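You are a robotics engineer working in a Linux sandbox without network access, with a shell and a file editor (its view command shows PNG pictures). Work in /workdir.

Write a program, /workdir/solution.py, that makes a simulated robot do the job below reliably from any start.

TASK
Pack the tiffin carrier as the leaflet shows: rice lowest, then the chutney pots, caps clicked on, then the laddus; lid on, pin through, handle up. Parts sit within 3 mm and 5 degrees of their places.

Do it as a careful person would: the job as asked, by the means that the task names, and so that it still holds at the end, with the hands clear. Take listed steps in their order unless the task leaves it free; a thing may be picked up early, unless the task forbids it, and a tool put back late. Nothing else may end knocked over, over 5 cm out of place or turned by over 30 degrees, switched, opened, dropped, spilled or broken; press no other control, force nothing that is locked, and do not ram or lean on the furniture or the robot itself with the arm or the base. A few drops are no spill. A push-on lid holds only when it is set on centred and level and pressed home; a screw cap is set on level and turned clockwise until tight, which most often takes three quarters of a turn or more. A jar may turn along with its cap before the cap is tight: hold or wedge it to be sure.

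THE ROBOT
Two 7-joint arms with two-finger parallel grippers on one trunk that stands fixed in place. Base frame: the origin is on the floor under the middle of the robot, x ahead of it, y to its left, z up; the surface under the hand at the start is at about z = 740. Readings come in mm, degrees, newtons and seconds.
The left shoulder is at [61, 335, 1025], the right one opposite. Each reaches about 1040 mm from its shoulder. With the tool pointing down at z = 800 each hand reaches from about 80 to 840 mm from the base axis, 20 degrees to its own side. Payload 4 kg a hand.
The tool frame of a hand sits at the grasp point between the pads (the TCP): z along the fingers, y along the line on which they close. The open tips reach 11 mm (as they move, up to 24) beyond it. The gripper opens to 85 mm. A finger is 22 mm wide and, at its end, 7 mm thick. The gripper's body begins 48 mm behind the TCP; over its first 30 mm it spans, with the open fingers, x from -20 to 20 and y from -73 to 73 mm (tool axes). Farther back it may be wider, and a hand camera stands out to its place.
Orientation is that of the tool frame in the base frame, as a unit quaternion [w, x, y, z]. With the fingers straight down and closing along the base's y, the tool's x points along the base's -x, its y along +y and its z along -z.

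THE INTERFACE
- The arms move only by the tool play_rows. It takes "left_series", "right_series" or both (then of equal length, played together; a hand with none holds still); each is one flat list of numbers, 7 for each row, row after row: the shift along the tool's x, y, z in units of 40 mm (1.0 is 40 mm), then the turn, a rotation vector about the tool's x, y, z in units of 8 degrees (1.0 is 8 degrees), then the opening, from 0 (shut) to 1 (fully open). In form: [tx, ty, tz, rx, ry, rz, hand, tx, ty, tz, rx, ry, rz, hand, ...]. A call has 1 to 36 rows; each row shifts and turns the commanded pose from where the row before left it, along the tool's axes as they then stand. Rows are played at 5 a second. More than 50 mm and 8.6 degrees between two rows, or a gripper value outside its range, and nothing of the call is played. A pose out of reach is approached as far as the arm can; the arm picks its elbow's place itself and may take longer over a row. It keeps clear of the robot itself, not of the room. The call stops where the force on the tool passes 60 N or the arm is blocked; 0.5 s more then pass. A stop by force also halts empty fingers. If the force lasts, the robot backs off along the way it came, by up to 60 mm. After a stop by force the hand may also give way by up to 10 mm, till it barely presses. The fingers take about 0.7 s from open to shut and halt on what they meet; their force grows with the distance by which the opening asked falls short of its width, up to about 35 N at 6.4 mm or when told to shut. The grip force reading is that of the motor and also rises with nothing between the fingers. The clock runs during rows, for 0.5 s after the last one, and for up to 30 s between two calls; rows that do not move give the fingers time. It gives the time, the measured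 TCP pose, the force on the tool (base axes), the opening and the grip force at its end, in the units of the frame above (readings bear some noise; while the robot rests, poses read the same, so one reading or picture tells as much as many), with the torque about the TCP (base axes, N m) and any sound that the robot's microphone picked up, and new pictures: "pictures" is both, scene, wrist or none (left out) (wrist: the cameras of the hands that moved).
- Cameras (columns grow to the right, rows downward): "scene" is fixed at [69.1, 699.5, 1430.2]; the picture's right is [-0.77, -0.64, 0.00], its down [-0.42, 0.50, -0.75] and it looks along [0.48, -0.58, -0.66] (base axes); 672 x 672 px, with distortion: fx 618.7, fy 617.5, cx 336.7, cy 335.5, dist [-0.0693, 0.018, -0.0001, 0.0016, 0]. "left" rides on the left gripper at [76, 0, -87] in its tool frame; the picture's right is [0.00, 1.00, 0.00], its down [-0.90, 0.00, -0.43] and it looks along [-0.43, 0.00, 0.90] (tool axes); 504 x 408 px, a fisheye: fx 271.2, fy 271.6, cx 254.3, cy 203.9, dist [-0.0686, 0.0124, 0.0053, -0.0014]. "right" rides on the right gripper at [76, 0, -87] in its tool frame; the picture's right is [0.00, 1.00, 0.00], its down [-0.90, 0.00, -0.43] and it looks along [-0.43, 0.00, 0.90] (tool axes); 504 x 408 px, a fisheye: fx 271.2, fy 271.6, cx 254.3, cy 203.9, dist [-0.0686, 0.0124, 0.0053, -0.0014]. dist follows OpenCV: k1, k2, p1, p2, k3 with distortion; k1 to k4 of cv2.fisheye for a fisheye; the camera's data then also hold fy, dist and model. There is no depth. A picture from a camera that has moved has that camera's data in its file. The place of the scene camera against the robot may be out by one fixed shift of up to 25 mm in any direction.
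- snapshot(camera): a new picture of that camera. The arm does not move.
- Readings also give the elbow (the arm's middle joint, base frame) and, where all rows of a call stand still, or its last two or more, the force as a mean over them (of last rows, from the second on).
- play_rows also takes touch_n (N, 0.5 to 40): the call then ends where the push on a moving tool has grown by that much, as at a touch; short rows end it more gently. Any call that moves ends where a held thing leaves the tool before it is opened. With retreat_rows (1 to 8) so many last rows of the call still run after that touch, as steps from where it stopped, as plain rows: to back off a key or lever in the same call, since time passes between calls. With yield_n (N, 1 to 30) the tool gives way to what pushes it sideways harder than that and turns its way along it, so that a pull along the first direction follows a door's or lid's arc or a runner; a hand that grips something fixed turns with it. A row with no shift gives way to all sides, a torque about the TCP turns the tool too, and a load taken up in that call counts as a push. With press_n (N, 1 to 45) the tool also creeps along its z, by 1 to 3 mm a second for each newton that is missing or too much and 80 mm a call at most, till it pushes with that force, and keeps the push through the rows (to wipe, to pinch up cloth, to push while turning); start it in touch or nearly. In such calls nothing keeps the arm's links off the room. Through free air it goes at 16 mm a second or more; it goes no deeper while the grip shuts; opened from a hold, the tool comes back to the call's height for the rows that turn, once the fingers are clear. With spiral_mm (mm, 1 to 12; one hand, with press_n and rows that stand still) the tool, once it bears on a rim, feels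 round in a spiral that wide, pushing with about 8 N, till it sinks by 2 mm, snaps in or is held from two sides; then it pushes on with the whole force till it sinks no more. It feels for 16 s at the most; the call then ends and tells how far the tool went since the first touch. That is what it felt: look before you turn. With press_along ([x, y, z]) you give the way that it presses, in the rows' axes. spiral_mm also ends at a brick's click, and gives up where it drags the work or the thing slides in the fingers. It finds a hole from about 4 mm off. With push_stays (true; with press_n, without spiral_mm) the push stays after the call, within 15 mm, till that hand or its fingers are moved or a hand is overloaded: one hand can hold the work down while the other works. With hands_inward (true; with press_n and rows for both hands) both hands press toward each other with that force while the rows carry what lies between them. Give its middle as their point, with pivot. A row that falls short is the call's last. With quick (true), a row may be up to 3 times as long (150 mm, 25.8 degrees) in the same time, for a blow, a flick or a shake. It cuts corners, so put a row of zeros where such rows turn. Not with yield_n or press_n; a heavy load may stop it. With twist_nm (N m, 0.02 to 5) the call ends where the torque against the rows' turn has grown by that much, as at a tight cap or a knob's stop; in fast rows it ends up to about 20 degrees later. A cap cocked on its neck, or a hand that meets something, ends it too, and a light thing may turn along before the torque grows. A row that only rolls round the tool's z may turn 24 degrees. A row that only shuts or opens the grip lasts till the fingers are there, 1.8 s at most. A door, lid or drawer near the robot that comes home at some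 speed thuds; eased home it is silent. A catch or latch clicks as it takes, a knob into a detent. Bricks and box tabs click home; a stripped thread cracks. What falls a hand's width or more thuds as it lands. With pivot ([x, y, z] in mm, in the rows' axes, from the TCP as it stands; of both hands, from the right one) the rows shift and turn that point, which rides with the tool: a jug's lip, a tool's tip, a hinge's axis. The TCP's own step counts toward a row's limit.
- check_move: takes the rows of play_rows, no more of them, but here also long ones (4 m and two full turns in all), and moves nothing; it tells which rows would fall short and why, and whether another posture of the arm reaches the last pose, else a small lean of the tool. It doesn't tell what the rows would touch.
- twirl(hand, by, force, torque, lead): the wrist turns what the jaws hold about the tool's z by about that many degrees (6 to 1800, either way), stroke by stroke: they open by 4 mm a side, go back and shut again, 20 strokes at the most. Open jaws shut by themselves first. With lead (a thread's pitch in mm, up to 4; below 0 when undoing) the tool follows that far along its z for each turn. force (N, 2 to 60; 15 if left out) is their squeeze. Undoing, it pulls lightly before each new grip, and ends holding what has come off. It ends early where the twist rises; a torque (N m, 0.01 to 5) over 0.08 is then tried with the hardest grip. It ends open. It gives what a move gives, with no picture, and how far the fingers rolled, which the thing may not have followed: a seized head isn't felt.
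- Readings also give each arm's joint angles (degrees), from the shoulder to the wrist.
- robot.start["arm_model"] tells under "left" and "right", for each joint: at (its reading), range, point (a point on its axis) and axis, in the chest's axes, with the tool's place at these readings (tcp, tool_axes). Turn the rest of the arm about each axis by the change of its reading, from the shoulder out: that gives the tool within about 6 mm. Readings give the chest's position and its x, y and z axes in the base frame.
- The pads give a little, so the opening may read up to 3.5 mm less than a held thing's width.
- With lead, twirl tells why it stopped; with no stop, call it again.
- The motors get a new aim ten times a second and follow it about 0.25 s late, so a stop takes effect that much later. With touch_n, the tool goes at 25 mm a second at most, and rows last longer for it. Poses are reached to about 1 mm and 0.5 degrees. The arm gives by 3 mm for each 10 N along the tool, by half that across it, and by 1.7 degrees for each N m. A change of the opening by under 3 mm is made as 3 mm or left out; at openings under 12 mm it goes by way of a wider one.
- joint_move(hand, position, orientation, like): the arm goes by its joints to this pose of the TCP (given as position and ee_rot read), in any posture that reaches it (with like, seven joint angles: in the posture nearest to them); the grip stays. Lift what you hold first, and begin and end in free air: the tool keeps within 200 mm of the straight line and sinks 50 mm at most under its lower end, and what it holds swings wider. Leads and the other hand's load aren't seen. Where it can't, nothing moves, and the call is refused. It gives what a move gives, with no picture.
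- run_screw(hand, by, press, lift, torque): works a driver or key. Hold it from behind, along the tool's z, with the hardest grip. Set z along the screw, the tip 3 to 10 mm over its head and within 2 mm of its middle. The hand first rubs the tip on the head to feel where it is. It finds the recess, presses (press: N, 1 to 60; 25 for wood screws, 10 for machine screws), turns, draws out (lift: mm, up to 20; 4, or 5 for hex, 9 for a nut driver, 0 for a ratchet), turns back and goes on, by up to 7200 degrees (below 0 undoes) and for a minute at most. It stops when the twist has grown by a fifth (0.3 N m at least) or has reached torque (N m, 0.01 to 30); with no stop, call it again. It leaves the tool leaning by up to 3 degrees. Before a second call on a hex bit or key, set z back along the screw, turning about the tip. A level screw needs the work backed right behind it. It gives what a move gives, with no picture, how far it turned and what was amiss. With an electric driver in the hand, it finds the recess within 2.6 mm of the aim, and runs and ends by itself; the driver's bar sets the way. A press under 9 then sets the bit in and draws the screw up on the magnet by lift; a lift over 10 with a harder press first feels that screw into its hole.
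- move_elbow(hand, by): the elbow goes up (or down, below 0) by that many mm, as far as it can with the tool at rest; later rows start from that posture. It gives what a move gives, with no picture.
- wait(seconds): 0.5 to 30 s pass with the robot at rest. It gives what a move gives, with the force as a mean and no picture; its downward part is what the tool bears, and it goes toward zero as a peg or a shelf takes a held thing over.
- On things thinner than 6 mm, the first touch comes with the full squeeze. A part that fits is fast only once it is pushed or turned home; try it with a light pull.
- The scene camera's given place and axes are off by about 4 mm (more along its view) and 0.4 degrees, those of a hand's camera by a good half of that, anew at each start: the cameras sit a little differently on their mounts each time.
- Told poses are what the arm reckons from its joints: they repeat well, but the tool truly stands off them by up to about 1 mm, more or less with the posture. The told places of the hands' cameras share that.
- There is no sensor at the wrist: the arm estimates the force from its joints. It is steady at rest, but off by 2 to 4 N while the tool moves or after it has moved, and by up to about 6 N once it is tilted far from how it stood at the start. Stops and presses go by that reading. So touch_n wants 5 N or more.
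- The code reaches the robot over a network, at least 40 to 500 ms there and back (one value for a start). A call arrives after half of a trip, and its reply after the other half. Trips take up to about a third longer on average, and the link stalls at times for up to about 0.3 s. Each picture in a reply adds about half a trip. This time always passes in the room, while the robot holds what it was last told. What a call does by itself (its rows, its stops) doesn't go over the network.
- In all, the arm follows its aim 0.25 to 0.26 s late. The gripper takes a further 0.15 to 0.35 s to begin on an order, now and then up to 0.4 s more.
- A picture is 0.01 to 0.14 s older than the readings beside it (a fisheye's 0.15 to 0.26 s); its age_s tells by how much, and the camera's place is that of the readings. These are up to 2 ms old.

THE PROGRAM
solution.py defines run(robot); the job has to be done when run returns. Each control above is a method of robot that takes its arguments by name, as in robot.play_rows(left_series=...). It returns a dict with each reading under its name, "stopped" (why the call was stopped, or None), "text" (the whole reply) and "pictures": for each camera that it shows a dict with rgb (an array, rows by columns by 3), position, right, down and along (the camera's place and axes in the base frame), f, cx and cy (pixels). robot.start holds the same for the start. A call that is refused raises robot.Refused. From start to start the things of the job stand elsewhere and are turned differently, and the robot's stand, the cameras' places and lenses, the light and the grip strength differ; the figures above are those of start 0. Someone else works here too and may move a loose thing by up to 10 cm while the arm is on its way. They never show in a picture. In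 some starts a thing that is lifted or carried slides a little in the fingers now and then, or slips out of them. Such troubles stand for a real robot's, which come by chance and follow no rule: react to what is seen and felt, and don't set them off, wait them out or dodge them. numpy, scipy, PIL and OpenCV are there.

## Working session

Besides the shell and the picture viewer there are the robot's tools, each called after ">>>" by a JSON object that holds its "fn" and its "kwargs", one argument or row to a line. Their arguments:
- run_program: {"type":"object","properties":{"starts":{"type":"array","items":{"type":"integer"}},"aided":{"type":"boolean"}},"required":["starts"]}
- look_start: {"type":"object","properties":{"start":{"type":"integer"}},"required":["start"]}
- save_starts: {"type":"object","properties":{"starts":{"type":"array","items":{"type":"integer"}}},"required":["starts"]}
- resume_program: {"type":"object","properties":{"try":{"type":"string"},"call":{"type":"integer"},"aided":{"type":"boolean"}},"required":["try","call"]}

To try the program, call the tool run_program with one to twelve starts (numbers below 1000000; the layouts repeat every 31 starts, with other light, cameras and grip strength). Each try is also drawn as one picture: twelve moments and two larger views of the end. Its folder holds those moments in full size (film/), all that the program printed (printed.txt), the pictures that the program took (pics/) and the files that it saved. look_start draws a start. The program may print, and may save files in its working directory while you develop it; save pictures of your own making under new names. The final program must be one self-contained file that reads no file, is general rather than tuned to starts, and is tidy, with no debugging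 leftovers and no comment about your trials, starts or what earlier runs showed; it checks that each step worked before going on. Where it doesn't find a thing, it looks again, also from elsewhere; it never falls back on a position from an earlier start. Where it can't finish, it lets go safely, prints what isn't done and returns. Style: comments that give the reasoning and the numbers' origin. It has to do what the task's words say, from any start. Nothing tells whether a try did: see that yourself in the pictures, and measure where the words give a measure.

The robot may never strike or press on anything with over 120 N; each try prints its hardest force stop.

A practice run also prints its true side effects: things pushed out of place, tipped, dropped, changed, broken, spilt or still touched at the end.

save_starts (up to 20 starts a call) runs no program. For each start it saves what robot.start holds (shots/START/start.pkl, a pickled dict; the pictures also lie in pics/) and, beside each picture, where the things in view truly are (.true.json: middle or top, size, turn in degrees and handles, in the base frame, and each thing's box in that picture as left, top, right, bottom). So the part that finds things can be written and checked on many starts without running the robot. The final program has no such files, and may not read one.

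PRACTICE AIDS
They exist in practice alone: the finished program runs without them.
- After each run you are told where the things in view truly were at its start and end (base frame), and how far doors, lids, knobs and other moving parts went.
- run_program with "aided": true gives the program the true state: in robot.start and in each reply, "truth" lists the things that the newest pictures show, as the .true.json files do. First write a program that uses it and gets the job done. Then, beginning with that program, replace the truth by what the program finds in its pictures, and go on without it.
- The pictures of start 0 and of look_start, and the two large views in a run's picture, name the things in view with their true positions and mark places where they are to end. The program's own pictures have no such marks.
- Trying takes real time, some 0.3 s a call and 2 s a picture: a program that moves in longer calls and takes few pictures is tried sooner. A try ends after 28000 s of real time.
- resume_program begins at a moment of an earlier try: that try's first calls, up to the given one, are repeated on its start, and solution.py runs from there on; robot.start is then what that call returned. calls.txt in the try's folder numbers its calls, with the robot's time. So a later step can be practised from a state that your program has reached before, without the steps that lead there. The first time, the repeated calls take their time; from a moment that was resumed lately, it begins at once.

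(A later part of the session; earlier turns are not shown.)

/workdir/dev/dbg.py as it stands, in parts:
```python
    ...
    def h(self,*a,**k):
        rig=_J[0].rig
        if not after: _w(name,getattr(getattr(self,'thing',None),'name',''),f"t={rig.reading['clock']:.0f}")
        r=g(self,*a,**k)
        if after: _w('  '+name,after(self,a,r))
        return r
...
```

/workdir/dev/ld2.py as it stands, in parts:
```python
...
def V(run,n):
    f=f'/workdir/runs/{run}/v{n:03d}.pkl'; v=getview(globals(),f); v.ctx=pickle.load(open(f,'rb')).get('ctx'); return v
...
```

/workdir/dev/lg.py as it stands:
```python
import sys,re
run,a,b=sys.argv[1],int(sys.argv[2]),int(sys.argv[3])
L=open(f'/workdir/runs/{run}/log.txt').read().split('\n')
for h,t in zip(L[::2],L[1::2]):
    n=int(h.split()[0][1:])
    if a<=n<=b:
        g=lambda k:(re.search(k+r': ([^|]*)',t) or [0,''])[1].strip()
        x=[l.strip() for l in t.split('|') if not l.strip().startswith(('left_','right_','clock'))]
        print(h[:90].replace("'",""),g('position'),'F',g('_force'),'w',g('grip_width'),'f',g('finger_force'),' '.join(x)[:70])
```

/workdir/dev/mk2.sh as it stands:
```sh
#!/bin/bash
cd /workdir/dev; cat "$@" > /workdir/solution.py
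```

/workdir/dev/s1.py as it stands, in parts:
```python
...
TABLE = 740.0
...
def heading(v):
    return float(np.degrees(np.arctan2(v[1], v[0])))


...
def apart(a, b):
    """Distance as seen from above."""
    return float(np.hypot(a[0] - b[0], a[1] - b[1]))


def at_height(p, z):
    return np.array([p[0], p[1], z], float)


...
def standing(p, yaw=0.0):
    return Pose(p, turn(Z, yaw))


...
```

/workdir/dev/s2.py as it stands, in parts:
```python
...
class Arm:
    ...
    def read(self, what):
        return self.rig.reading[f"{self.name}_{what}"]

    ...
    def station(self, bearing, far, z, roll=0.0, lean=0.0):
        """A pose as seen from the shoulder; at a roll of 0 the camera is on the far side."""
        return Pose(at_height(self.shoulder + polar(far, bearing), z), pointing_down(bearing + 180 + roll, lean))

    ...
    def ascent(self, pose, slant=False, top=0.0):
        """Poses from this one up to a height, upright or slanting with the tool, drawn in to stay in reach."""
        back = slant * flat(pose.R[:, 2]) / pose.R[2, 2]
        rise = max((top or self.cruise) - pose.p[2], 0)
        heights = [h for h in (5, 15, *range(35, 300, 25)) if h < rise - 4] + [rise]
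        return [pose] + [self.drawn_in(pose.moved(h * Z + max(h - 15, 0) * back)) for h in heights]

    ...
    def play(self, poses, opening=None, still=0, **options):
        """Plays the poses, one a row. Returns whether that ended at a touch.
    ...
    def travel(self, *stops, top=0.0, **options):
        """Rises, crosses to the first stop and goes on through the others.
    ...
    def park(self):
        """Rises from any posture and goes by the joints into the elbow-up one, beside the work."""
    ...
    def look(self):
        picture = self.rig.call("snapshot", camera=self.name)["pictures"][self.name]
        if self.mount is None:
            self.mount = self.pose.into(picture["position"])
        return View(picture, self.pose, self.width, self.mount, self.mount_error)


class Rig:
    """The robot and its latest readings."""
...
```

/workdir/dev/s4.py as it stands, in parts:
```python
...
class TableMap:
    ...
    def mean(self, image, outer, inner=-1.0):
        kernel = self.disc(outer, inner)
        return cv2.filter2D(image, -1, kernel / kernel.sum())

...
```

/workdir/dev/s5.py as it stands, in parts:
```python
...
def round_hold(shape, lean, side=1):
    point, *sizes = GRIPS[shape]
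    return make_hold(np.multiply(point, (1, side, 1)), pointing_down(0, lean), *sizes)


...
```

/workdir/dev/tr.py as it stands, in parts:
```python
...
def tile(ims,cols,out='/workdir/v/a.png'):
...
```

```bash
cd /workdir/runs && for s in 1 2 3 5 6 7; do grep -A8 "take laddu" 025_start$s/dev.txt | grep close | awk '{printf "%s %s | ", $3,$4}'; echo; done; sed -n '/^#842/,/^#881/p' 025_start5/dev.txt | cut -c1-150
```

```text
w38.7 f6.7 | w39.6 f3.3 | w40.4 f3.9 | w39.6 f4.4 | 
w40.5 f3.5 | w40.1 f3.5 | w39.1 f3.8 | w39.1 f27.0 | w40.1 f3.4 | 
w40.3 f4.1 | w38.8 f6.8 | w38.8 f2.9 | w39.7 f2.7 | 
w40.3 f4.6 | w40.3 f3.2 | w40.3 f4.1 | w39.6 f3.1 | 
w39.7 f41.5 | w41.5 f5.2 | w38.8 f17.8 | w39.1 f8.8 | w39.7 f2.5 | 
w39.7 f3.3 | w39.7 f4.1 | w40.5 f3.5 | w40.0 f2.9 | w39.2 f3.7 | 
#842 take laddu left [678.   21.9] lean25 slant t=1952 real=1765
#844   fit laddu h279 s0.66 d[-1.1  0.3  0. ] e[-2.1  0.3  0. ] 
#846   fit laddu h93 s0.50 d[ 0.9 -0.3  0. ] e[-1.1 -0.   0. ] 
#849   fit laddu h33 s0.25 d[2.7 2.9 0. ] e[1.5 2.9 0. ] 
#854 TEXT ['stopped in row 3 (left hand): the held thing left the tool; the commanded pose is now the measured one']
#854 TROUBLE the left arm was stopped: stopped in row 3 (left hand): the held thing left the tool; the commanded pose is now the measured one
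#856   close w39.6 f3.1 off[ 3.7  0.  -1.9]
#857 leave laddu t=1980
#859   look load e[2.8 2.8 0.2] w39.6 slid0.0 raw0.2
#862   look load e[2.6 3.1 0.1] w39.6 slid0.0 raw0.1
#863   set_down [-0.4  0.1  0.7] 
#865 take laddu left [546. 215.] lean20  t=1996 real=1797
#868   fit laddu h280 s0.66 d[-4.3 -3.5  0. ] e[-1.3 -0.5  0. ] 
#870   fit laddu h94 s0.64 d[0.7 0.2 0. ] e[-0.7 -0.3  0. ] 
#872   fit laddu h33 s0.55 d[-0.3  0.1  0. ] e[-0.9 -0.2  0. ] 
#875 TEXT ['stopped in row 3 (left hand): the held thing left the tool; the commanded pose is now the measured one']
#875 TROUBLE the left arm was stopped: stopped in row 3 (left hand): the held thing left the tool; the commanded pose is now the measured one
#876 TEXT ['stopped in row 5 (left hand): the held thing left the tool; the commanded pose is now the measured one']
#876 TROUBLE the left arm was stopped: stopped in row 5 (left hand): the held thing left the tool; the commanded pose is now the measured one
#877 put_down  t=2020
#877 survey  t=2020
#880 TEXT ['heard: thud, thud']
#969 TROUBLE not found: laddu
#969 put_down  t=2236
#969 survey  t=2236
#1061 TROUBLE not found: laddu
#1061 put_down  t=2461
```

```bash
cd /workdir/dev && cat ld2.py; cd ../runs; python ../dev/lg.py 025_start2 511 523; echo; python ../dev/lg.py 025_start6 448 500 | grep -E "series: [35]\}"; 
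```

```text
from t9 import *
use(globals(),'s2.py','s5.py','s6.py')
def V(run,n):
    f=f'/workdir/runs/{run}/v{n:03d}.pkl'; v=getview(globals(),f); v.ctx=pickle.load(open(f,'rb')).get('ctx'); return v
def tfind(v,name,near):
    return min((t for t in v.truth if t['name']==NAME.get(name,name)),key=lambda t:np.linalg.norm(np.array(t['centre'])-near),default=None)
def tframe(v,stacked):
    t=tfind(v,'frame',0*Z); return Frame('frame',standing(at_height(t['centre'],TABLE),t['yaw']),stacked)
def load_of(v):
    c=v.ctx; return (Pin if c['thing']=='pin' else Thing)(c['thing'],v.tool@Pose(*c['in_hand']))
def hide(v,th):
    foot=th.underside()[:,:3]*1.05; v.hide(th.pose.out(np.vstack([foot,foot+th.kind.height*Z])))
def show(v,things,s=2,mask=True):
    im=bgr(v,s)
    if mask: im=np.uint8(im*(0.55+0.45*cv2.resize(v.shown,None,fx=s,fy=s))[...,None])
    for th,col in zip(things,((0,0,255),(0,255,255),(255,0,255),(255,255,0))*4): dots(im,v,contour(th.outline,th.pose,v.camera.p)[0],s,col,1 if s>1.4 else 0)
    return im
#511 play_rows {right_series: 13, touch_n: 6} [724.1, -115.7, 788.1] F [-1.4, -2.9, 0.0] w 60.0 f 0.0 
#512 play_rows {right_series: 6, touch_n: 6} [724.6, -116.2, 773.2] F [-0.5, -4.2, 0.6] w 60.0 f 0.0 
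#513 snapshot {camera: right}  F  w  f  taken
#514 play_rows {right_series: 3} [724.7, -116.1, 773.5] F [-0.8, -3.8, 0.0] w 40.1 f 0.1 
#515 play_rows {right_series: 3} [724.7, -116.2, 773.5] F [-0.7, -4.1, 0.2] w 46.0 f 0.0 
#516 play_rows {right_series: 3} [725.0, -117.2, 773.8] F [-0.3, -3.9, 0.3] w 39.1 f 0.1 
#517 play_rows {right_series: 3} [725.0, -117.2, 773.8] F [-0.4, -3.9, 0.0] w 46.0 f 0.1 
#518 play_rows {right_series: 3} [724.6, -116.3, 773.6] F [-0.5, -4.2, 0.3] w 39.1 f 27.0 
#519 snapshot {camera: right}  F  w  f  taken
#520 play_rows {right_series: 14} [725.0, -116.1, 777.5] F [-0.2, -4.0, -0.1] w 38.8 f 1.5 stopped in row 1 (right hand): the held thing left the tool; the comma
#521 play_rows {right_series: 31} [549.1, -431.8, 1020.2] F [1.1, 0.5, 0.2] w 38.8 f 1.9 
#522 snapshot {camera: right}  F  w  f  taken
#523 play_rows {right_series: 9} [550.0, -431.5, 832.2] F [-1.9, -0.6, 1.7] w 38.8 f 1.5 

#449 play_rows {right_series: 3} [622.9, -312.5, 774.5] F [0.6, 0.0, 1.7] w 41.5 f 5.2 
#460 play_rows {right_series: 3} [646.9, -28.8, 883.8] F [-0.6, 1.4, 3.3] w 45.9 f 0.0 
#467 play_rows {right_series: 3} [647.6, -29.0, 884.8] F [-0.3, 0.5, 3.1] w 42.5 f 9.7 
#468 play_rows {right_series: 3} [647.6, -29.0, 884.8] F [-0.2, 0.4, 3.1] w 60.5 f 0.0 
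#469 play_rows {right_series: 3} [647.6, -28.9, 884.8] F [-0.3, 0.6, 3.1] w 46.5 f 0.0 
```

```bash
cd /workdir/dev && cat > t22.py <<'EOF'
from ld2 import *
ims=[]
for run,n in (('025_start6',399),('025_start6',407),('025_start2',513),('025_start2',519),('025_start5',856),('025_start6',450)):
    v=V(run,n); im=bgr(v,2)[380:816,204:804]; cv2.putText(im,f'{run} {n}',(5,20),0,0.6,(255,255,255),2); ims.append(im)
tile(ims,3)
EOF
python t22.py; grep -n "def tile" -A8 *.py | head -20
```

```text
tr.py:27:def tile(ims,cols,out='/workdir/v/a.png'):
tr.py-28-    rows=[ims[i:i+cols] for i in range(0,len(ims),cols)]
tr.py-29-    W=np.zeros((sum(max(i.shape[0] for i in r) for r in rows),max(sum(i.shape[1] for i in r) for r in rows),3),np.uint8); y=0
tr.py-30-    for r in rows:
tr.py-31-        x=0
tr.py-32-        for i in r: W[y:y+i.shape[0],x:x+i.shape[1]]=i; x+=i.shape[1]
tr.py-33-        y+=max(i.shape[0] for i in r)
tr.py-34-    cv2.imwrite(out,W)
```

View /workdir/v/a.png

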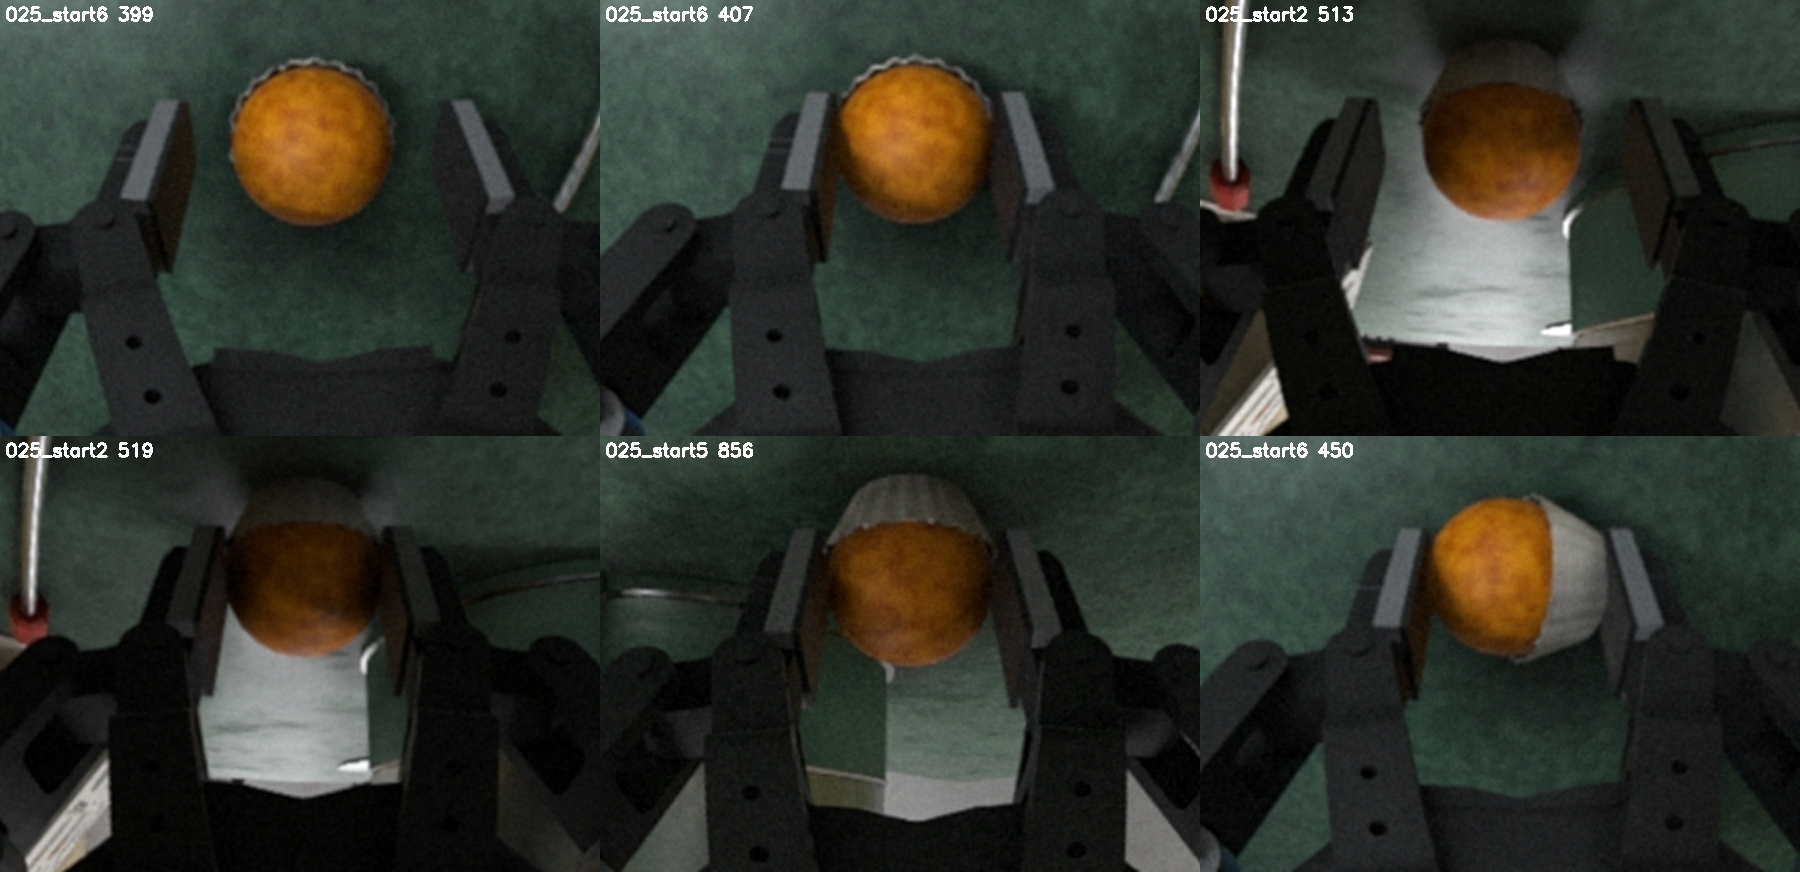

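```bash
cd /workdir/runs && python ../dev/lg.py 025_start5 294 300; echo;  python ../dev/lg.py 025_start7 306 317; sed -n '/^#29[0-9]/,/^#317/p' 025_start7/dev.txt | cut -c1-140 | tail -22; echo; for s in 2 3; do awk '/take pin/{f=1} f' 025_start$s/dev.txt | grep -E "take|close|look|TROUBLE|leave|thread" | cut -c1-110 | head -24; done
```

```text
#294 play_rows {right_series: 16, touch_n: 6} [538.2, -327.0, 764.9] F [-0.5, 0.0, -2.2] w 72.0 f 0.0 
#295 snapshot {camera: right}  F  w  f  taken
#296 play_rows {right_series: 3} [538.4, -326.9, 765.1] F [-1.5, 0.0, 1.0] w 52.4 f 33.2 
#297 snapshot {camera: right}  F  w  f  taken
#298 play_rows {right_series: 14} [537.2, -326.1, 1019.9] F [0.4, 1.5, -1.0] w 52.4 f 33.0 
#299 play_rows {right_series: 35} [564.5, -164.6, 1018.9] F [-0.9, -1.1, -0.5] w 45.5 f 0.0 heard: thud stopped in row 22 (right hand): the held thing left the to
#300 play_rows {right_series: 3} [564.5, -164.9, 1019.2] F [-0.7, -1.2, -0.1] w 58.3 f 0.2 

#306 play_rows {right_series: 3} [533.2, -36.3, 853.2] F [0.2, -0.5, 0.0] w 58.1 f 0.0 
#307 play_rows {right_series: 11} [532.5, -37.2, 1019.5] F [1.3, 0.4, -1.1] w 58.1 f 0.0 
#308 play_rows {right_series: 29} [459.5, -49.4, 1020.8] F [-0.3, -0.8, 0.0] w 84.8 f 0.0 
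#309 snapshot {camera: right}  F  w  f  taken
#310 play_rows {right_series: 29} [533.2, -36.8, 1019.7] F [1.4, 0.8, 0.1] w 58.1 f 0.1 
#311 play_rows {right_series: 2} [533.4, -36.9, 986.4] F [1.6, 0.3, 0.9] w 58.1 f 0.0 
#312 play_rows {right_series: 30, touch_n: 6} [532.5, -35.5, 853.2] F [1.3, 0.0, 1.1] w 58.1 f 0.1 
#313 play_rows {right_series: 3} [532.2, -34.6, 855.4] F [1.7, -0.7, 0.4] w 44.8 f 0.0 stopped in row 2 (right hand): the held thing left the tool; the comma
#314 play_rows {right_series: 5} [532.4, -34.6, 855.7] F [1.6, -0.5, 0.4] w 44.8 f 0.0 
#315 play_rows {right_series: 3} [532.3, -34.6, 855.6] F [1.6, -0.5, 0.0] w 72.1 f 0.1 
#316 play_rows {right_series: 3} [532.3, -34.5, 855.7] F [1.5, -0.4, 0.0] w 58.1 f 0.0 
#317 play_rows {right_series: 11} [532.3, -34.4, 1019.5] F [0.9, 0.5, -0.3] w 58.1 f 0.1 
#294   set_down [0.4 0.3 1.8] 
#298   fit frame h280 s0.37 d[-0.1 -0.2  0. ] e[-0.  -0.   0.5]/-0.1d 
#298   overview cam[ -0.4  -0.9 383. ] yaw-91 lean20
#298   fit cap h280 s0.67 d[-5.2 -3.6  0. ] e[ 0.9  0.5 -0.5] 
#298   others ri1.0 ti0.0 gr3.2 re1.2 wh1.5
#298   inspect seen[ 0.4 -2.1] TRUE cap off[ 0.8 -3.1] foot0.0 tilt0
#298 nudge cap t=841
#305   set_down [-0.2  0.3  1.1] 
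#309   fit frame h281 s0.37 d[-0.2  0.   0. ] e[-0.2 -0.   0.5]/0.0d 
#309   overview cam[  0.2  -0.1 384. ] yaw-90 lean20
#309   fit cap h281 s0.62 d[3.4 1.4 0. ] e[ 1.1  0.9 -0.5] 
#309   others ri1.0 ti0.0 gr0.3 re2.1 wh1.5
#309   inspect seen[-0.4  1.4] TRUE cap off[ 0.3 -0. ] foot0.0 tilt0
#309 nudge cap t=877
#313 TEXT ['stopped in row 2 (right hand): the held thing left the tool; the commanded pose is now the measured one']
#313 TROUBLE the right arm was stopped: stopped in row 2 (right hand): the held thing left the tool; the commanded pose is now the measured 
#315 TROUBLE the fingers missed the cap
#317 put_down  t=904

#681 take pin right [806.2  -4.2] lean18  t=1666 real=1391
#689   close w5.5 f27.2 off[0.4 0.  0.6]
#690 TROUBLE the right arm was stopped: stopped in row 6 (right hand): the held thing left the tool; the comma
#723 TROUBLE the pin can't be brought to its place
#753 TROUBLE the pin can't be brought to its place
#783 TROUBLE the pin can't be brought to its place
#813 TROUBLE the pin can't be brought to its place
#843 TROUBLE the pin can't be brought to its place
#873 TROUBLE the pin can't be brought to its place
#577 take pin right [ 524.7 -497.8] lean30  t=1304 real=1092
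#585   close w16.7 f30.6 off[-0.6  0.   0.6]
#586 thread pin t=1322
#588   look load e[-2.8  3.1 -0.7]/0.6d w16.7 slid12.9 raw12.9
#588 TROUBLE the pin has slid in the fingers
#588 leave pin t=1327
#592   look load e[  1.2   2.1 -37.7]/1.2d w16.7 slid20.4 raw20.0
#595   look load e[  8.2  -1.5 -37.9]/0.9d w16.7 slid20.4 raw2.3
#633 take pin right [ 566.7 -333.2] lean30  t=1438 real=1205
#642   close w16.7 f27.0 off[0.4 0.  0.1]
#643 thread pin t=1458
#645   look load e[-1.4  0.4 -5. ]/0.8d w16.7 slid13.1 raw13.1
#645 TROUBLE the pin has slid in the fingers
#645 leave pin t=1466
#648   look load e[0.3 2.2 5.7]/0.1d w16.7 slid14.2 raw6.0
#651   look load e[1.8 2.4 0.2]/0.1d w16.7 slid13.9 raw3.2
#689 take pin right [ 567.2 -332.8] lean30  t=1574 real=1326
#698   close w16.7 f26.2 off[ 0.7  0.  -0.1]
#699 TROUBLE the right arm was stopped: stopped in row 4 (right hand): the held thing left the tool; the comma
#734 take pin right [ 567.1 -332.1] lean30  t=1677 real=1399
#743   close w16.4 f27.4 off[-0.4  0.   0. ]
#744 thread pin t=1699
#746   look load e[-1.9  0.4  0.6]/0.5d w16.4 slid12.8 raw12.8
#746 TROUBLE the pin has slid in the fingers
```

```bash
cd /workdir/dev && cat > st1.py <<'EOF'
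import sys,re,glob,numpy as np,collections
S=collections.defaultdict(list)
for f in sum((glob.glob(f'/workdir/runs/{r}_start*/dev.txt') for r in sys.argv[1:]),[]):
    k=None
    for l in open(f):
        if re.match(r'#\d+ take',l): k=0
        m=re.match(r'#\d+\s+fit (.*) h(\d+) s([\d.]+) d\[(.*?)\] e\[(.*?)\]',l)
        if m and k is not None and k<3 and 'FAIL' not in l:
            e=np.array(m[5].split(),float); S[m[1].split()[-1],k].append((np.hypot(*e[:2]),float(m[3]))); k+=1
        if 'close' in l: k=None
for key in sorted(S):
    a=np.array(S[key]); print(key,len(a),'err med %.1f p90 %.1f max %.1f'%(np.median(a[:,0]),np.percentile(a[:,0],90),a[:,0].max()),'s min %.2f med %.2f'%(a[:,1].min(),np.median(a[:,1])))
EOF
python st1.py 025
```

```text
('cap', 0) 24 err med 0.8 p90 1.6 max 2.3 s min 0.63 med 0.68
('cap', 1) 24 err med 0.7 p90 1.4 max 2.0 s min 0.57 med 0.70
('cap', 2) 24 err med 0.7 p90 1.6 max 2.0 s min 0.44 med 0.60
('frame', 0) 4 err med 1.1 p90 1.9 max 2.2 s min 0.36 med 0.36
('frame', 1) 4 err med 1.2 p90 1.9 max 2.0 s min 0.35 med 0.36
('frame', 2) 4 err med 1.0 p90 1.9 max 2.1 s min 0.35 med 0.36
('laddu', 0) 29 err med 1.1 p90 2.0 max 2.7 s min 0.47 med 0.66
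('laddu', 1) 28 err med 1.0 p90 1.6 max 3.4 s min 0.42 med 0.63
('laddu', 2) 27 err med 1.1 p90 1.7 max 3.3 s min 0.25 med 0.55
('lid', 0) 6 err med 0.6 p90 1.0 max 1.0 s min 0.46 med 0.50
('lid', 1) 6 err med 0.6 p90 0.9 max 0.9 s min 0.45 med 0.48
('lid', 2) 6 err med 0.9 p90 1.0 max 1.1 s min 0.52 med 0.55
('pin', 0) 15 err med 1.1 p90 1.8 max 2.5 s min 0.35 med 0.39
('pin', 1) 15 err med 1.7 p90 2.4 max 4.2 s min 0.36 med 0.37
('pin', 2) 9 err med 1.6 p90 2.9 max 5.2 s min 0.29 med 0.37
('pot', 0) 19 err med 0.9 p90 1.5 max 2.4 s min 0.46 med 0.60
('pot', 1) 19 err med 0.7 p90 1.5 max 2.6 s min 0.46 med 0.59
('pot', 2) 19 err med 0.8 p90 1.6 max 2.8 s min 0.42 med 0.54
('tier', 0) 20 err med 0.9 p90 1.9 max 2.4 s min 0.39 med 0.49
('tier', 1) 19 err med 1.4 p90 2.2 max 2.7 s min 0.38 med 0.46
('tier', 2) 19 err med 2.0 p90 3.3 max 3.6 s min 0.32 med 0.47
```

```bash
cd /workdir/dev && cat > st2.py <<'EOF'
import sys,re,glob,numpy as np,collections
np.set_printoptions(precision=1,suppress=True,linewidth=200)
S=collections.defaultdict(list)
SL={'green pot':90,'red pot':210,'white pot':330}
for f in sum((sorted(glob.glob(f'/workdir/runs/{r}_start*/dev.txt')) for r in sys.argv[1:]),[]):
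    cnt=collections.Counter(); nud=False
    for l in open(f):
        if ' nudge ' in l: nud=True
        if re.match(r'#\d+ take',l): nud=False
        m=re.search(r'inspect seen\[(.*?)\] TRUE (.*) off\[(.*?)\]',l)
        if m:
            seen,name,true=np.array(m[1].split(),float),m[2],np.array(m[3].split(),float)
            if not nud: cnt[name]+=1
            slot=SL.get(name) or {'cap':(90,210,330,0,0,0)[cnt[name]-1],'laddu':(45,135,225,315,0,0)[cnt[name]-1]}.get(name,0) if name in SL or name in('cap','laddu') else 0
            a=np.radians(slot); R=np.array([[np.cos(a),np.sin(a)],[-np.sin(a),np.cos(a)]])
            S[name.split()[-1],slot,nud].append([*R@true,*R@(seen-true)])
for k in sorted(S):
    a=np.array(S[k]); print(k,len(a),'true(rad,tan)',a[:,:2].mean(0),'+-',a[:,:2].std(0),' seen-true',a[:,2:].mean(0),'+-',a[:,2:].std(0))
EOF
python st2.py 025
```

```text
('cap', 90, False) 6 true(rad,tan) [2.5 1.2] +- [1.2 0.8]  seen-true [0.6 0.1] +- [0.7 0.5]
('cap', 90, True) 12 true(rad,tan) [ 0.3 -0. ] +- [1.4 0.6]  seen-true [ 0.4 -0. ] +- [0.5 0.5]
('cap', 210, False) 6 true(rad,tan) [ 1.3 -2.6] +- [0.6 0.9]  seen-true [1.1 0.1] +- [0.4 0.9]
('cap', 210, True) 8 true(rad,tan) [-0.9 -0.1] +- [1.1 0.8]  seen-true [ 0.8 -0.3] +- [0.4 0.6]
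('cap', 330, False) 6 true(rad,tan) [0.1 0.9] +- [0.7 1.6]  seen-true [ 0.7 -0.1] +- [0.6 0.6]
('cap', 330, True) 7 true(rad,tan) [-0.6  0.3] +- [1.4 0.8]  seen-true [ 0.5 -0.1] +- [0.8 0.4]
('laddu', 45, False) 6 true(rad,tan) [-0.5 -0.2] +- [1.1 0.5]  seen-true [-1.3  0. ] +- [0.3 0.4]
('laddu', 45, True) 4 true(rad,tan) [ 1.1 -0.4] +- [0.6 0.4]  seen-true [-1.3 -0.1] +- [0.5 0.3]
('laddu', 135, False) 6 true(rad,tan) [-1.  -0.9] +- [0.6 0.8]  seen-true [-0.8  0.4] +- [0.6 0.1]
('laddu', 135, True) 5 true(rad,tan) [ 1.  -0.5] +- [0.7 0.4]  seen-true [-1.   0.3] +- [0.4 0.4]
('laddu', 225, False) 6 true(rad,tan) [-0.4 -0.4] +- [0.6 1. ]  seen-true [0.  0.2] +- [0.3 0.5]
('laddu', 225, True) 1 true(rad,tan) [ 0.4 -0.1] +- [0. 0.]  seen-true [-0.4 -0.8] +- [0. 0.]
('laddu', 315, False) 5 true(rad,tan) [ 0.8 -0. ] +- [1.5 1.1]  seen-true [ 0.1 -0.4] +- [0.5 0.5]
('laddu', 315, True) 3 true(rad,tan) [0.9 1. ] +- [1.1 1.1]  seen-true [-0.3 -0.5] +- [0.3 0.5]
('lid', 0, False) 5 true(rad,tan) [-0.3  0.9] +- [1.4 0.7]  seen-true [ 0.2 -0.4] +- [0.5 0.5]
('lid', 0, True) 1 true(rad,tan) [-1.2 -0.8] +- [0. 0.]  seen-true [-0.2  0.5] +- [0. 0.]
('pin', 0, False) 1 true(rad,tan) [1.2 0.7] +- [0. 0.]  seen-true [5.2 0. ] +- [0. 0.]
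('pot', 90, False) 6 true(rad,tan) [-0.1  0.1] +- [0.8 0.5]  seen-true [0.  0.3] +- [0.6 0.4]
('pot', 210, False) 6 true(rad,tan) [ 0.6 -0.8] +- [0.5 1.1]  seen-true [0.3 0.4] +- [0.5 0.5]
('pot', 330, False) 6 true(rad,tan) [-0.2 -0.7] +- [0.9 0.9]  seen-true [-0.3  0.4] +- [0.4 0.7]
('pot', 330, True) 1 true(rad,tan) [ 0.7 -0.2] +- [0. 0.]  seen-true [-0.4  0. ] +- [0. 0.]
('tier', 0, False) 18 true(rad,tan) [-0.1  0.3] +- [1.1 0.9]  seen-true [ 0.1 -0.1] +- [0.5 0.6]
('tier', 0, True) 9 true(rad,tan) [ 0.2 -0. ] +- [0.8 0.7]  seen-true [0.  0.1] +- [0.5 0.6]
```

```bash
cd /workdir/runs && n=$(grep -n "press_n" 025_start3/log.txt | head -1 | sed 's/.*#\([0-9]*\) .*/\1/'); python ../dev/lg.py 025_start3 $((n-4)) $((n+22)) | sed 's/press_along: \[[^]]*\]//' | cut -c1-130; sed -n "/^#$((n-3)) /,/^#$((n+40))/p" 025_start3/dev.txt | grep -E "inspect|set_down" | head -5
```

```text
#201 snapshot {camera: right}  F  w  f  taken
#202 play_rows {right_series: 6, touch_n: 6} [646.2, -22.2, 856.1] F [-1.6, 2.0, 1.3] w 52.4 f 39.9 
#203 play_rows {right_series: 19, touch_n: 6} [646.2, -21.8, 848.0] F [-0.7, 0.9, 2.7] w 52.4 f 39.9 stopped in row 9 (right hand)
#204 play_rows {right_series: 15, touch_n: 6} [646.3, -21.5, 848.0] F [-0.5, 0.4, 2.5] w 52.4 f 40.6 stopped in row 5 (right hand)
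#205 play_rows {right_series: 8, press_n: 12,  F [-1.6, 0.1, 10.9] w 52.4 f 40.4 
#206 play_rows {right_series: 8, press_n: 22,  F [-5.8, -1.8, 22.2] w 52.4 f 40.2 heard: snap
#207 play_rows {right_series: 3} [649.2, -20.3, 846.3] F [-1.4, 1.4, 13.1] w 52.4 f 40.3 
#208 play_rows {right_series: 2} [649.0, -20.5, 846.4] F [1.8, 2.6, 8.9] w 52.4 f 40.5 
#209 play_rows {right_series: 2} [648.7, -20.6, 846.4] F [1.9, 2.0, 7.8] w 52.4 f 40.7 
#210 play_rows {right_series: 3} [648.6, -20.6, 846.6] F [0.4, 1.4, 1.3] w 58.3 f 0.1 
#211 play_rows {right_series: 11} [647.6, -21.3, 1014.2] F [-1.1, 2.4, 2.2] w 58.3 f 0.2 
#212 play_rows {right_series: 7} [573.0, -29.1, 1020.1] F [0.2, 1.3, 0.4] w 85.2 f 0.1 
#213 snapshot {camera: right}  F  w  f  taken
#214 play_rows {right_series: 7} [648.8, -20.4, 1020.0] F [-0.7, 0.1, 1.5] w 58.3 f 0.0 
#215 play_rows {right_series: 2} [648.6, -20.7, 986.7] F [-0.6, 0.6, 1.4] w 58.3 f 0.1 
#216 play_rows {right_series: 32, touch_n: 6} [647.6, -20.6, 846.0] F [0.0, -0.2, 1.3] w 58.3 f 0.0 
#217 play_rows {right_series: 3} [647.6, -20.7, 846.2] F [-0.1, -0.2, 1.4] w 52.4 f 41.5 
#218 play_rows {right_series: 6} [645.1, -21.7, 847.7] F [-0.4, 1.2, -0.1] w 52.4 f 41.7 
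#219 play_rows {right_series: 14, touch_n: 6} [645.6, -21.3, 846.0] F [-0.4, 0.7, 0.4] w 52.4 f 42.3 stopped in row 5 (right hand)
#220 play_rows {right_series: 13, touch_n: 6} [645.6, -21.3, 846.0] F [-0.2, 0.7, 0.6] w 52.4 f 41.9 stopped in row 5 (right hand)
#221 play_rows {right_series: 3} [645.6, -21.2, 846.0] F [-0.1, 0.9, -0.2] w 58.3 f 0.1 
#222 play_rows {right_series: 11} [645.5, -21.2, 1019.9] F [-1.6, 0.6, 1.2] w 58.3 f 0.1 
#223 play_rows {right_series: 7} [573.0, -28.6, 1019.8] F [-0.7, 1.3, 4.0] w 85.2 f 0.1 
#224 snapshot {camera: right}  F  w  f  taken
#225 play_rows {right_series: 7} [645.5, -20.8, 1019.8] F [-0.7, 0.7, 1.2] w 58.3 f 0.0 
#226 play_rows {right_series: 2} [645.8, -22.1, 986.7] F [-0.6, 0.4, 2.4] w 58.3 f 0.1 
#227 play_rows {right_series: 32, touch_n: 6} [645.5, -22.7, 845.8] F [0.5, 0.7, 2.0] w 58.3 f 0.1 
```

```bash
cd /workdir/dev && cp /workdir/solution.py sol_025.py && cat > e16.py <<'EOF'


def run(robot):
    rig=Rig(robot); arm=rig.right
    rig.left.park(); arm.park()
    arm.travel(arm.station(0,480,1040,0,-20),opening=85); arm.look()
    T=[t for t in rig.reading['truth'] if t['name']=='laddu']
    others=[t for t in rig.reading['truth']]
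    T=[t for t in T if 330<apart(t['centre'],arm.shoulder)<640]
    T.sort(key=lambda t:-min(apart(t['centre'],o['centre'])-(70 if 'tiffin' in o['name'] else 25) for o in others if o is not t))
    hold=round_hold('laddu',-20)
    def g(o,still=3):
        try: arm.play([],o,still=still); s=''
        except Slip: s='!'
        return f"{arm.width:.1f}/{arm.read('finger_force'):.1f}{s}"
    for n,t in enumerate(T[:2]):
        p=at_height(t['centre'],TABLE); tool=standing(p,heading(p-arm.shoulder)+180)@hold.tool
        arm.travel(*arm.ascent(tool)[::-1],opening=60)
        for pre,o in ((60,39),(60,38.5),(60,38),(60,37.5),(60,37),(46,39),(46,38.5),(46,38),(46,37.5),(46,37),(46,36),(46,38),(46,37.5),(46,38),(46,37.5)):
            g(pre); print(n,pre,o,g(o),g(o,1),g(o,1))
        g(46)
        if n==1:
            print('hard',g(25),g(25),g(25)); g(60); arm.look(); print('after',g(39),g(60),g(38),g(60))
        g(60); arm.play(arm.ascent(tool)[1:])
EOF
bash mk2.sh s1.py s2.py s3.py s4.py s5.py e16.py
```

```text
(no output)
```

>>> {"fn": "run_program", "kwargs": {
  "starts": [2,6],
  "aided": true
}}

```text
start 2: the program ran to its end; ended at 223 s after 143 calls; force stops 0; side effects: none; picture: runs/026_start2/film.png
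truly, at the start (base frame, mm): tiffin frame middle [600.0, -42.0, 843.0], turned -93.0 degrees; rice tier middle [452.0, 154.0, 767.0], turned 19.0 degrees; tiffin tier middle [636.0, 127.0, 767.0], turned -94.0 degrees; tiffin tier middle [641.0, 325.0, 767.0], turned -85.0 degrees; chutney pot middle [446.0, -320.0, 755.0], turned 159.0 degrees; chutney pot middle [464.0, -100.0, 755.0], turned -61.0 degrees; chutney pot middle [765.0, -339.0, 755.0], turned -122.0 degrees; laddu middle [511.0, -242.0, 759.0], turned 55.0 degrees; laddu middle [723.0, -107.0, 759.0], turned 5.0 degrees; laddu middle [550.0, -442.0, 759.0], turned 45.0 degrees; laddu middle [493.0, -508.0, 759.0], turned -96.0 degrees; tiffin lid middle [457.0, 351.0, 755.0], turned -72.0 degrees; locking pin middle [794.0, -95.0, 746.0], turned 82.0 degrees; blue pot cap middle [846.0, -43.0, 745.0], turned 117.0 degrees; blue pot cap middle [609.0, -267.0, 745.0], turned 4.0 degrees; blue pot cap middle [446.0, -432.0, 745.0], turned 179.0 degrees
truly, at the end (base frame, mm): tiffin frame middle [600.0, -42.0, 843.0], turned -93.0 degrees; rice tier middle [452.0, 154.0, 767.0], turned 19.0 degrees; tiffin tier middle [636.0, 127.0, 767.0], turned -94.0 degrees; tiffin tier middle [641.0, 325.0, 767.0], turned -85.0 degrees; chutney pot middle [446.0, -320.0, 755.0], turned 159.0 degrees; chutney pot middle [464.0, -100.0, 755.0], turned -61.0 degrees; chutney pot middle [765.0, -339.0, 755.0], turned -122.0 degrees; laddu middle [511.0, -243.0, 759.0], turned 54.0 degrees; laddu middle [723.0, -107.0, 759.0], turned 5.0 degrees; laddu middle [552.0, -440.0, 759.0], turned 47.0 degrees; laddu middle [493.0, -508.0, 759.0], turned -96.0 degrees; tiffin lid middle [457.0, 351.0, 755.0], turned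 -72.0 degrees; locking pin middle [794.0, -95.0, 746.0], turned 82.0 degrees; blue pot cap middle [846.0, -43.0, 745.0], turned 117.0 degrees; blue pot cap middle [609.0, -267.0, 745.0], turned 4.0 degrees; blue pot cap middle [446.0, -432.0, 745.0], turned 179.0 degrees
0 60 39 39.5/0.8 39.5/0.4 39.5/0.5
0 60 38.5 39.5/2.4 39.5/1.9 39.5/1.5
0 60 38 46.7/1.8! 39.5/2.8 39.5/3.5!
0 60 37.5 39.5/7.3 39.5/7.5 39.5/7.4
0 60 37 39.5/8.1 39.5/8.2 39.5/8.7
0 46 39 39.5/1.8 39.5/1.3 39.5/1.6
0 46 38.5 39.5/2.4 39.5/2.3 39.5/2.6
0 46 38 39.5/4.2 39.5/3.4 39.5/4.1
0 46 37.5 39.5/5.5 39.5/5.0 39.5/5.5
0 46 37 39.5/8.1 39.5/8.0 39.5/8.2
0 46 36 39.5/11.2 39.5/11.1 39.5/11.1
0 46 38 39.5/3.5 39.5/3.8 39.5/3.4
0 46 37.5 39.5/6.8 39.5/8.0 39.5/7.0
0 46 38 39.5/3.8 39.5/3.8 39.5/3.4
0 46 37.5 39.5/7.1 39.5/7.5 39.5/7.3
1 60 39 40.5/2.4 40.5/3.1 40.5/2.6
1 60 38.5 40.5/28.0 43.1/1.5! 40.5/3.5
1 60 38 40.5/7.2 40.5/7.3 40.5/7.2
1 60 37.5 40.5/5.7 40.5/5.9 40.5/6.2
1 60 37 40.5/9.6 40.5/9.9 40.5/9.3
1 46 39 40.5/2.0 40.5/1.7 40.5/2.4
1 46 38.5 40.5/4.1 40.5/3.9 40.5/3.7
1 46 38 40.5/6.8 40.5/6.6 40.5/6.5
1 46 37.5 40.5/5.9 40.5/5.9 40.5/6.6
1 46 37 40.5/10.4 40.5/10.6 40.5/10.4
1 46 36 40.5/12.8 40.5/13.5 40.5/13.1
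1 46 38 40.5/4.8 40.5/4.0 40.5/4.6
1 46 37.5 40.5/8.0 40.5/8.4 40.5/8.2
1 46 38 40.5/6.8 40.5/7.4 40.5/6.8
1 46 37.5 40.5/6.1 40.5/5.3 40.5/6.1
hard 40.5/28.8 40.5/28.9 40.5/29.1
after 48.5/0.0! 59.7/0.0 40.5/4.7 60.4/0.2

start 6: the program ran to its end; ended at 204 s after 143 calls; force stops 0; side effects: none; picture: runs/026_start6/film.png
truly, at the start (base frame, mm): tiffin frame middle [677.0, 53.0, 843.0], turned -26.0 degrees; rice tier middle [473.0, 264.0, 767.0], turned -85.0 degrees; tiffin tier middle [658.0, 260.0, 767.0], turned -95.0 degrees; tiffin tier middle [666.0, 467.0, 767.0], turned 124.0 degrees; chutney pot middle [436.0, 130.0, 755.0], turned -18.0 degrees; chutney pot middle [419.0, -170.0, 755.0], turned -143.0 degrees; chutney pot middle [602.0, -201.0, 755.0], turned -107.0 degrees; laddu middle [825.0, -80.0, 759.0], turned 94.0 degrees; laddu middle [515.0, 111.0, 759.0], turned -149.0 degrees; laddu middle [443.0, -10.0, 759.0], turned 136.0 degrees; laddu middle [657.0, -307.0, 759.0], turned 162.0 degrees; tiffin lid middle [463.0, 512.0, 755.0], turned 95.0 degrees; locking pin middle [763.0, -231.0, 746.0], turned 75.0 degrees; blue pot cap middle [431.0, -326.0, 745.0], turned 159.0 degrees; blue pot cap middle [538.0, -305.0, 745.0], turned 124.0 degrees; blue pot cap middle [632.0, -407.0, 745.0], turned -102.0 degrees
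truly, at the end (base frame, mm): tiffin frame middle [677.0, 53.0, 843.0], turned -26.0 degrees; rice tier middle [473.0, 264.0, 767.0], turned -85.0 degrees; tiffin tier middle [658.0, 260.0, 767.0], turned -95.0 degrees; tiffin tier middle [666.0, 467.0, 767.0], turned 124.0 degrees; chutney pot middle [436.0, 130.0, 755.0], turned -18.0 degrees; chutney pot middle [419.0, -170.0, 755.0], turned -143.0 degrees; chutney pot middle [602.0, -201.0, 755.0], turned -107.0 degrees; laddu middle [825.0, -80.0, 759.0], turned 94.0 degrees; laddu middle [515.0, 111.0, 759.0], turned -149.0 degrees; laddu middle [444.0, -9.0, 759.0], turned 137.0 degrees; laddu middle [657.0, -306.0, 759.0], turned 162.0 degrees; tiffin lid middle [463.0, 512.0, 755.0], turned 95.0 degrees; locking pin middle [763.0, -231.0, 746.0], turned 75.0 degrees; blue pot cap middle [431.0, -326.0, 745.0], turned 159.0 degrees; blue pot cap middle [538.0, -305.0, 745.0], turned 124.0 degrees; blue pot cap middle [632.0, -407.0, 745.0], turned -102.0 degrees
0 60 39 40.3/2.0 40.3/2.4 40.3/2.3
0 60 38.5 40.3/4.4! 40.3/4.1 40.3/4.3
0 60 38 40.3/10.7 40.3/11.0 40.3/10.9
0 60 37.5 40.3/9.3 40.3/9.4 40.3/9.6
0 60 37 40.0/15.0 40.0/15.8 40.0/15.7
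0 46 39 40.0/3.2 40.0/3.0 40.0/2.3
0 46 38.5 40.3/16.7 40.0/4.7 40.3/5.1
0 46 38 40.0/10.8 40.0/10.9 40.0/10.7
0 46 37.5 40.0/12.0 40.0/12.2 40.0/12.0
0 46 37 40.0/15.5 40.0/15.4 40.0/16.0
0 46 36 40.0/24.1 40.0/23.8 40.0/23.4
0 46 38 40.0/5.6 40.0/6.6 40.0/6.6
0 46 37.5 40.0/7.6 40.0/9.0 40.0/8.5
0 46 38 40.0/11.4 40.0/8.6 40.0/8.6
0 46 37.5 40.0/9.0 40.0/9.1 40.0/8.8
1 60 39 40.3/2.5 40.3/2.6 40.3/2.9
1 60 38.5 40.3/17.7 40.3/7.3 40.3/6.5
1 60 38 40.3/10.5 40.3/10.2 40.3/10.9
1 60 37.5 40.3/8.9 40.3/8.8 40.3/9.6
1 60 37 40.3/15.8 40.3/15.3 40.3/15.2
1 46 39 40.3/3.5 40.3/3.1 40.3/3.3
1 46 38.5 40.3/35.9 40.3/2.1! 48.4/0.2
1 46 38 40.3/6.3 40.3/6.2 40.3/6.6
1 46 37.5 40.3/8.3 40.3/8.3 40.3/8.4
1 46 37 40.3/15.2 40.3/15.0 40.3/15.7
1 46 36 40.3/20.7 40.3/20.0 40.3/20.3
1 46 38 40.3/6.9 40.3/6.5 40.3/6.7
1 46 37.5 40.3/8.1 40.3/8.3 40.3/8.3
1 46 38 40.3/11.2 40.3/10.9 40.3/10.9
1 46 37.5 40.3/9.3 40.3/9.1 40.3/9.3
hard 40.3/43.7 40.3/43.5 40.3/44.4
after 40.3/2.4 59.5/0.1 40.3/6.4 60.5/0.1
```

```bash
cd /workdir/dev
cat > t22.py <<'EOF'
from ld2 import *
ims=[]
for run,n in (('025_start6',653),('025_start6',656),('025_start6',658),('025_start7',774),('025_start7',777),('025_start7',779),('025_start1',518),('025_start1',521),('025_start2',689)):
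    v=V(run,n); im=bgr(v,2)[300:816,254:754]; cv2.putText(im,f'{run} {n}',(5,20),0,0.6,(255,255,255),2); ims.append(im)
tile(ims,3)
EOF
python t22.py
```

```text
(no output)
```

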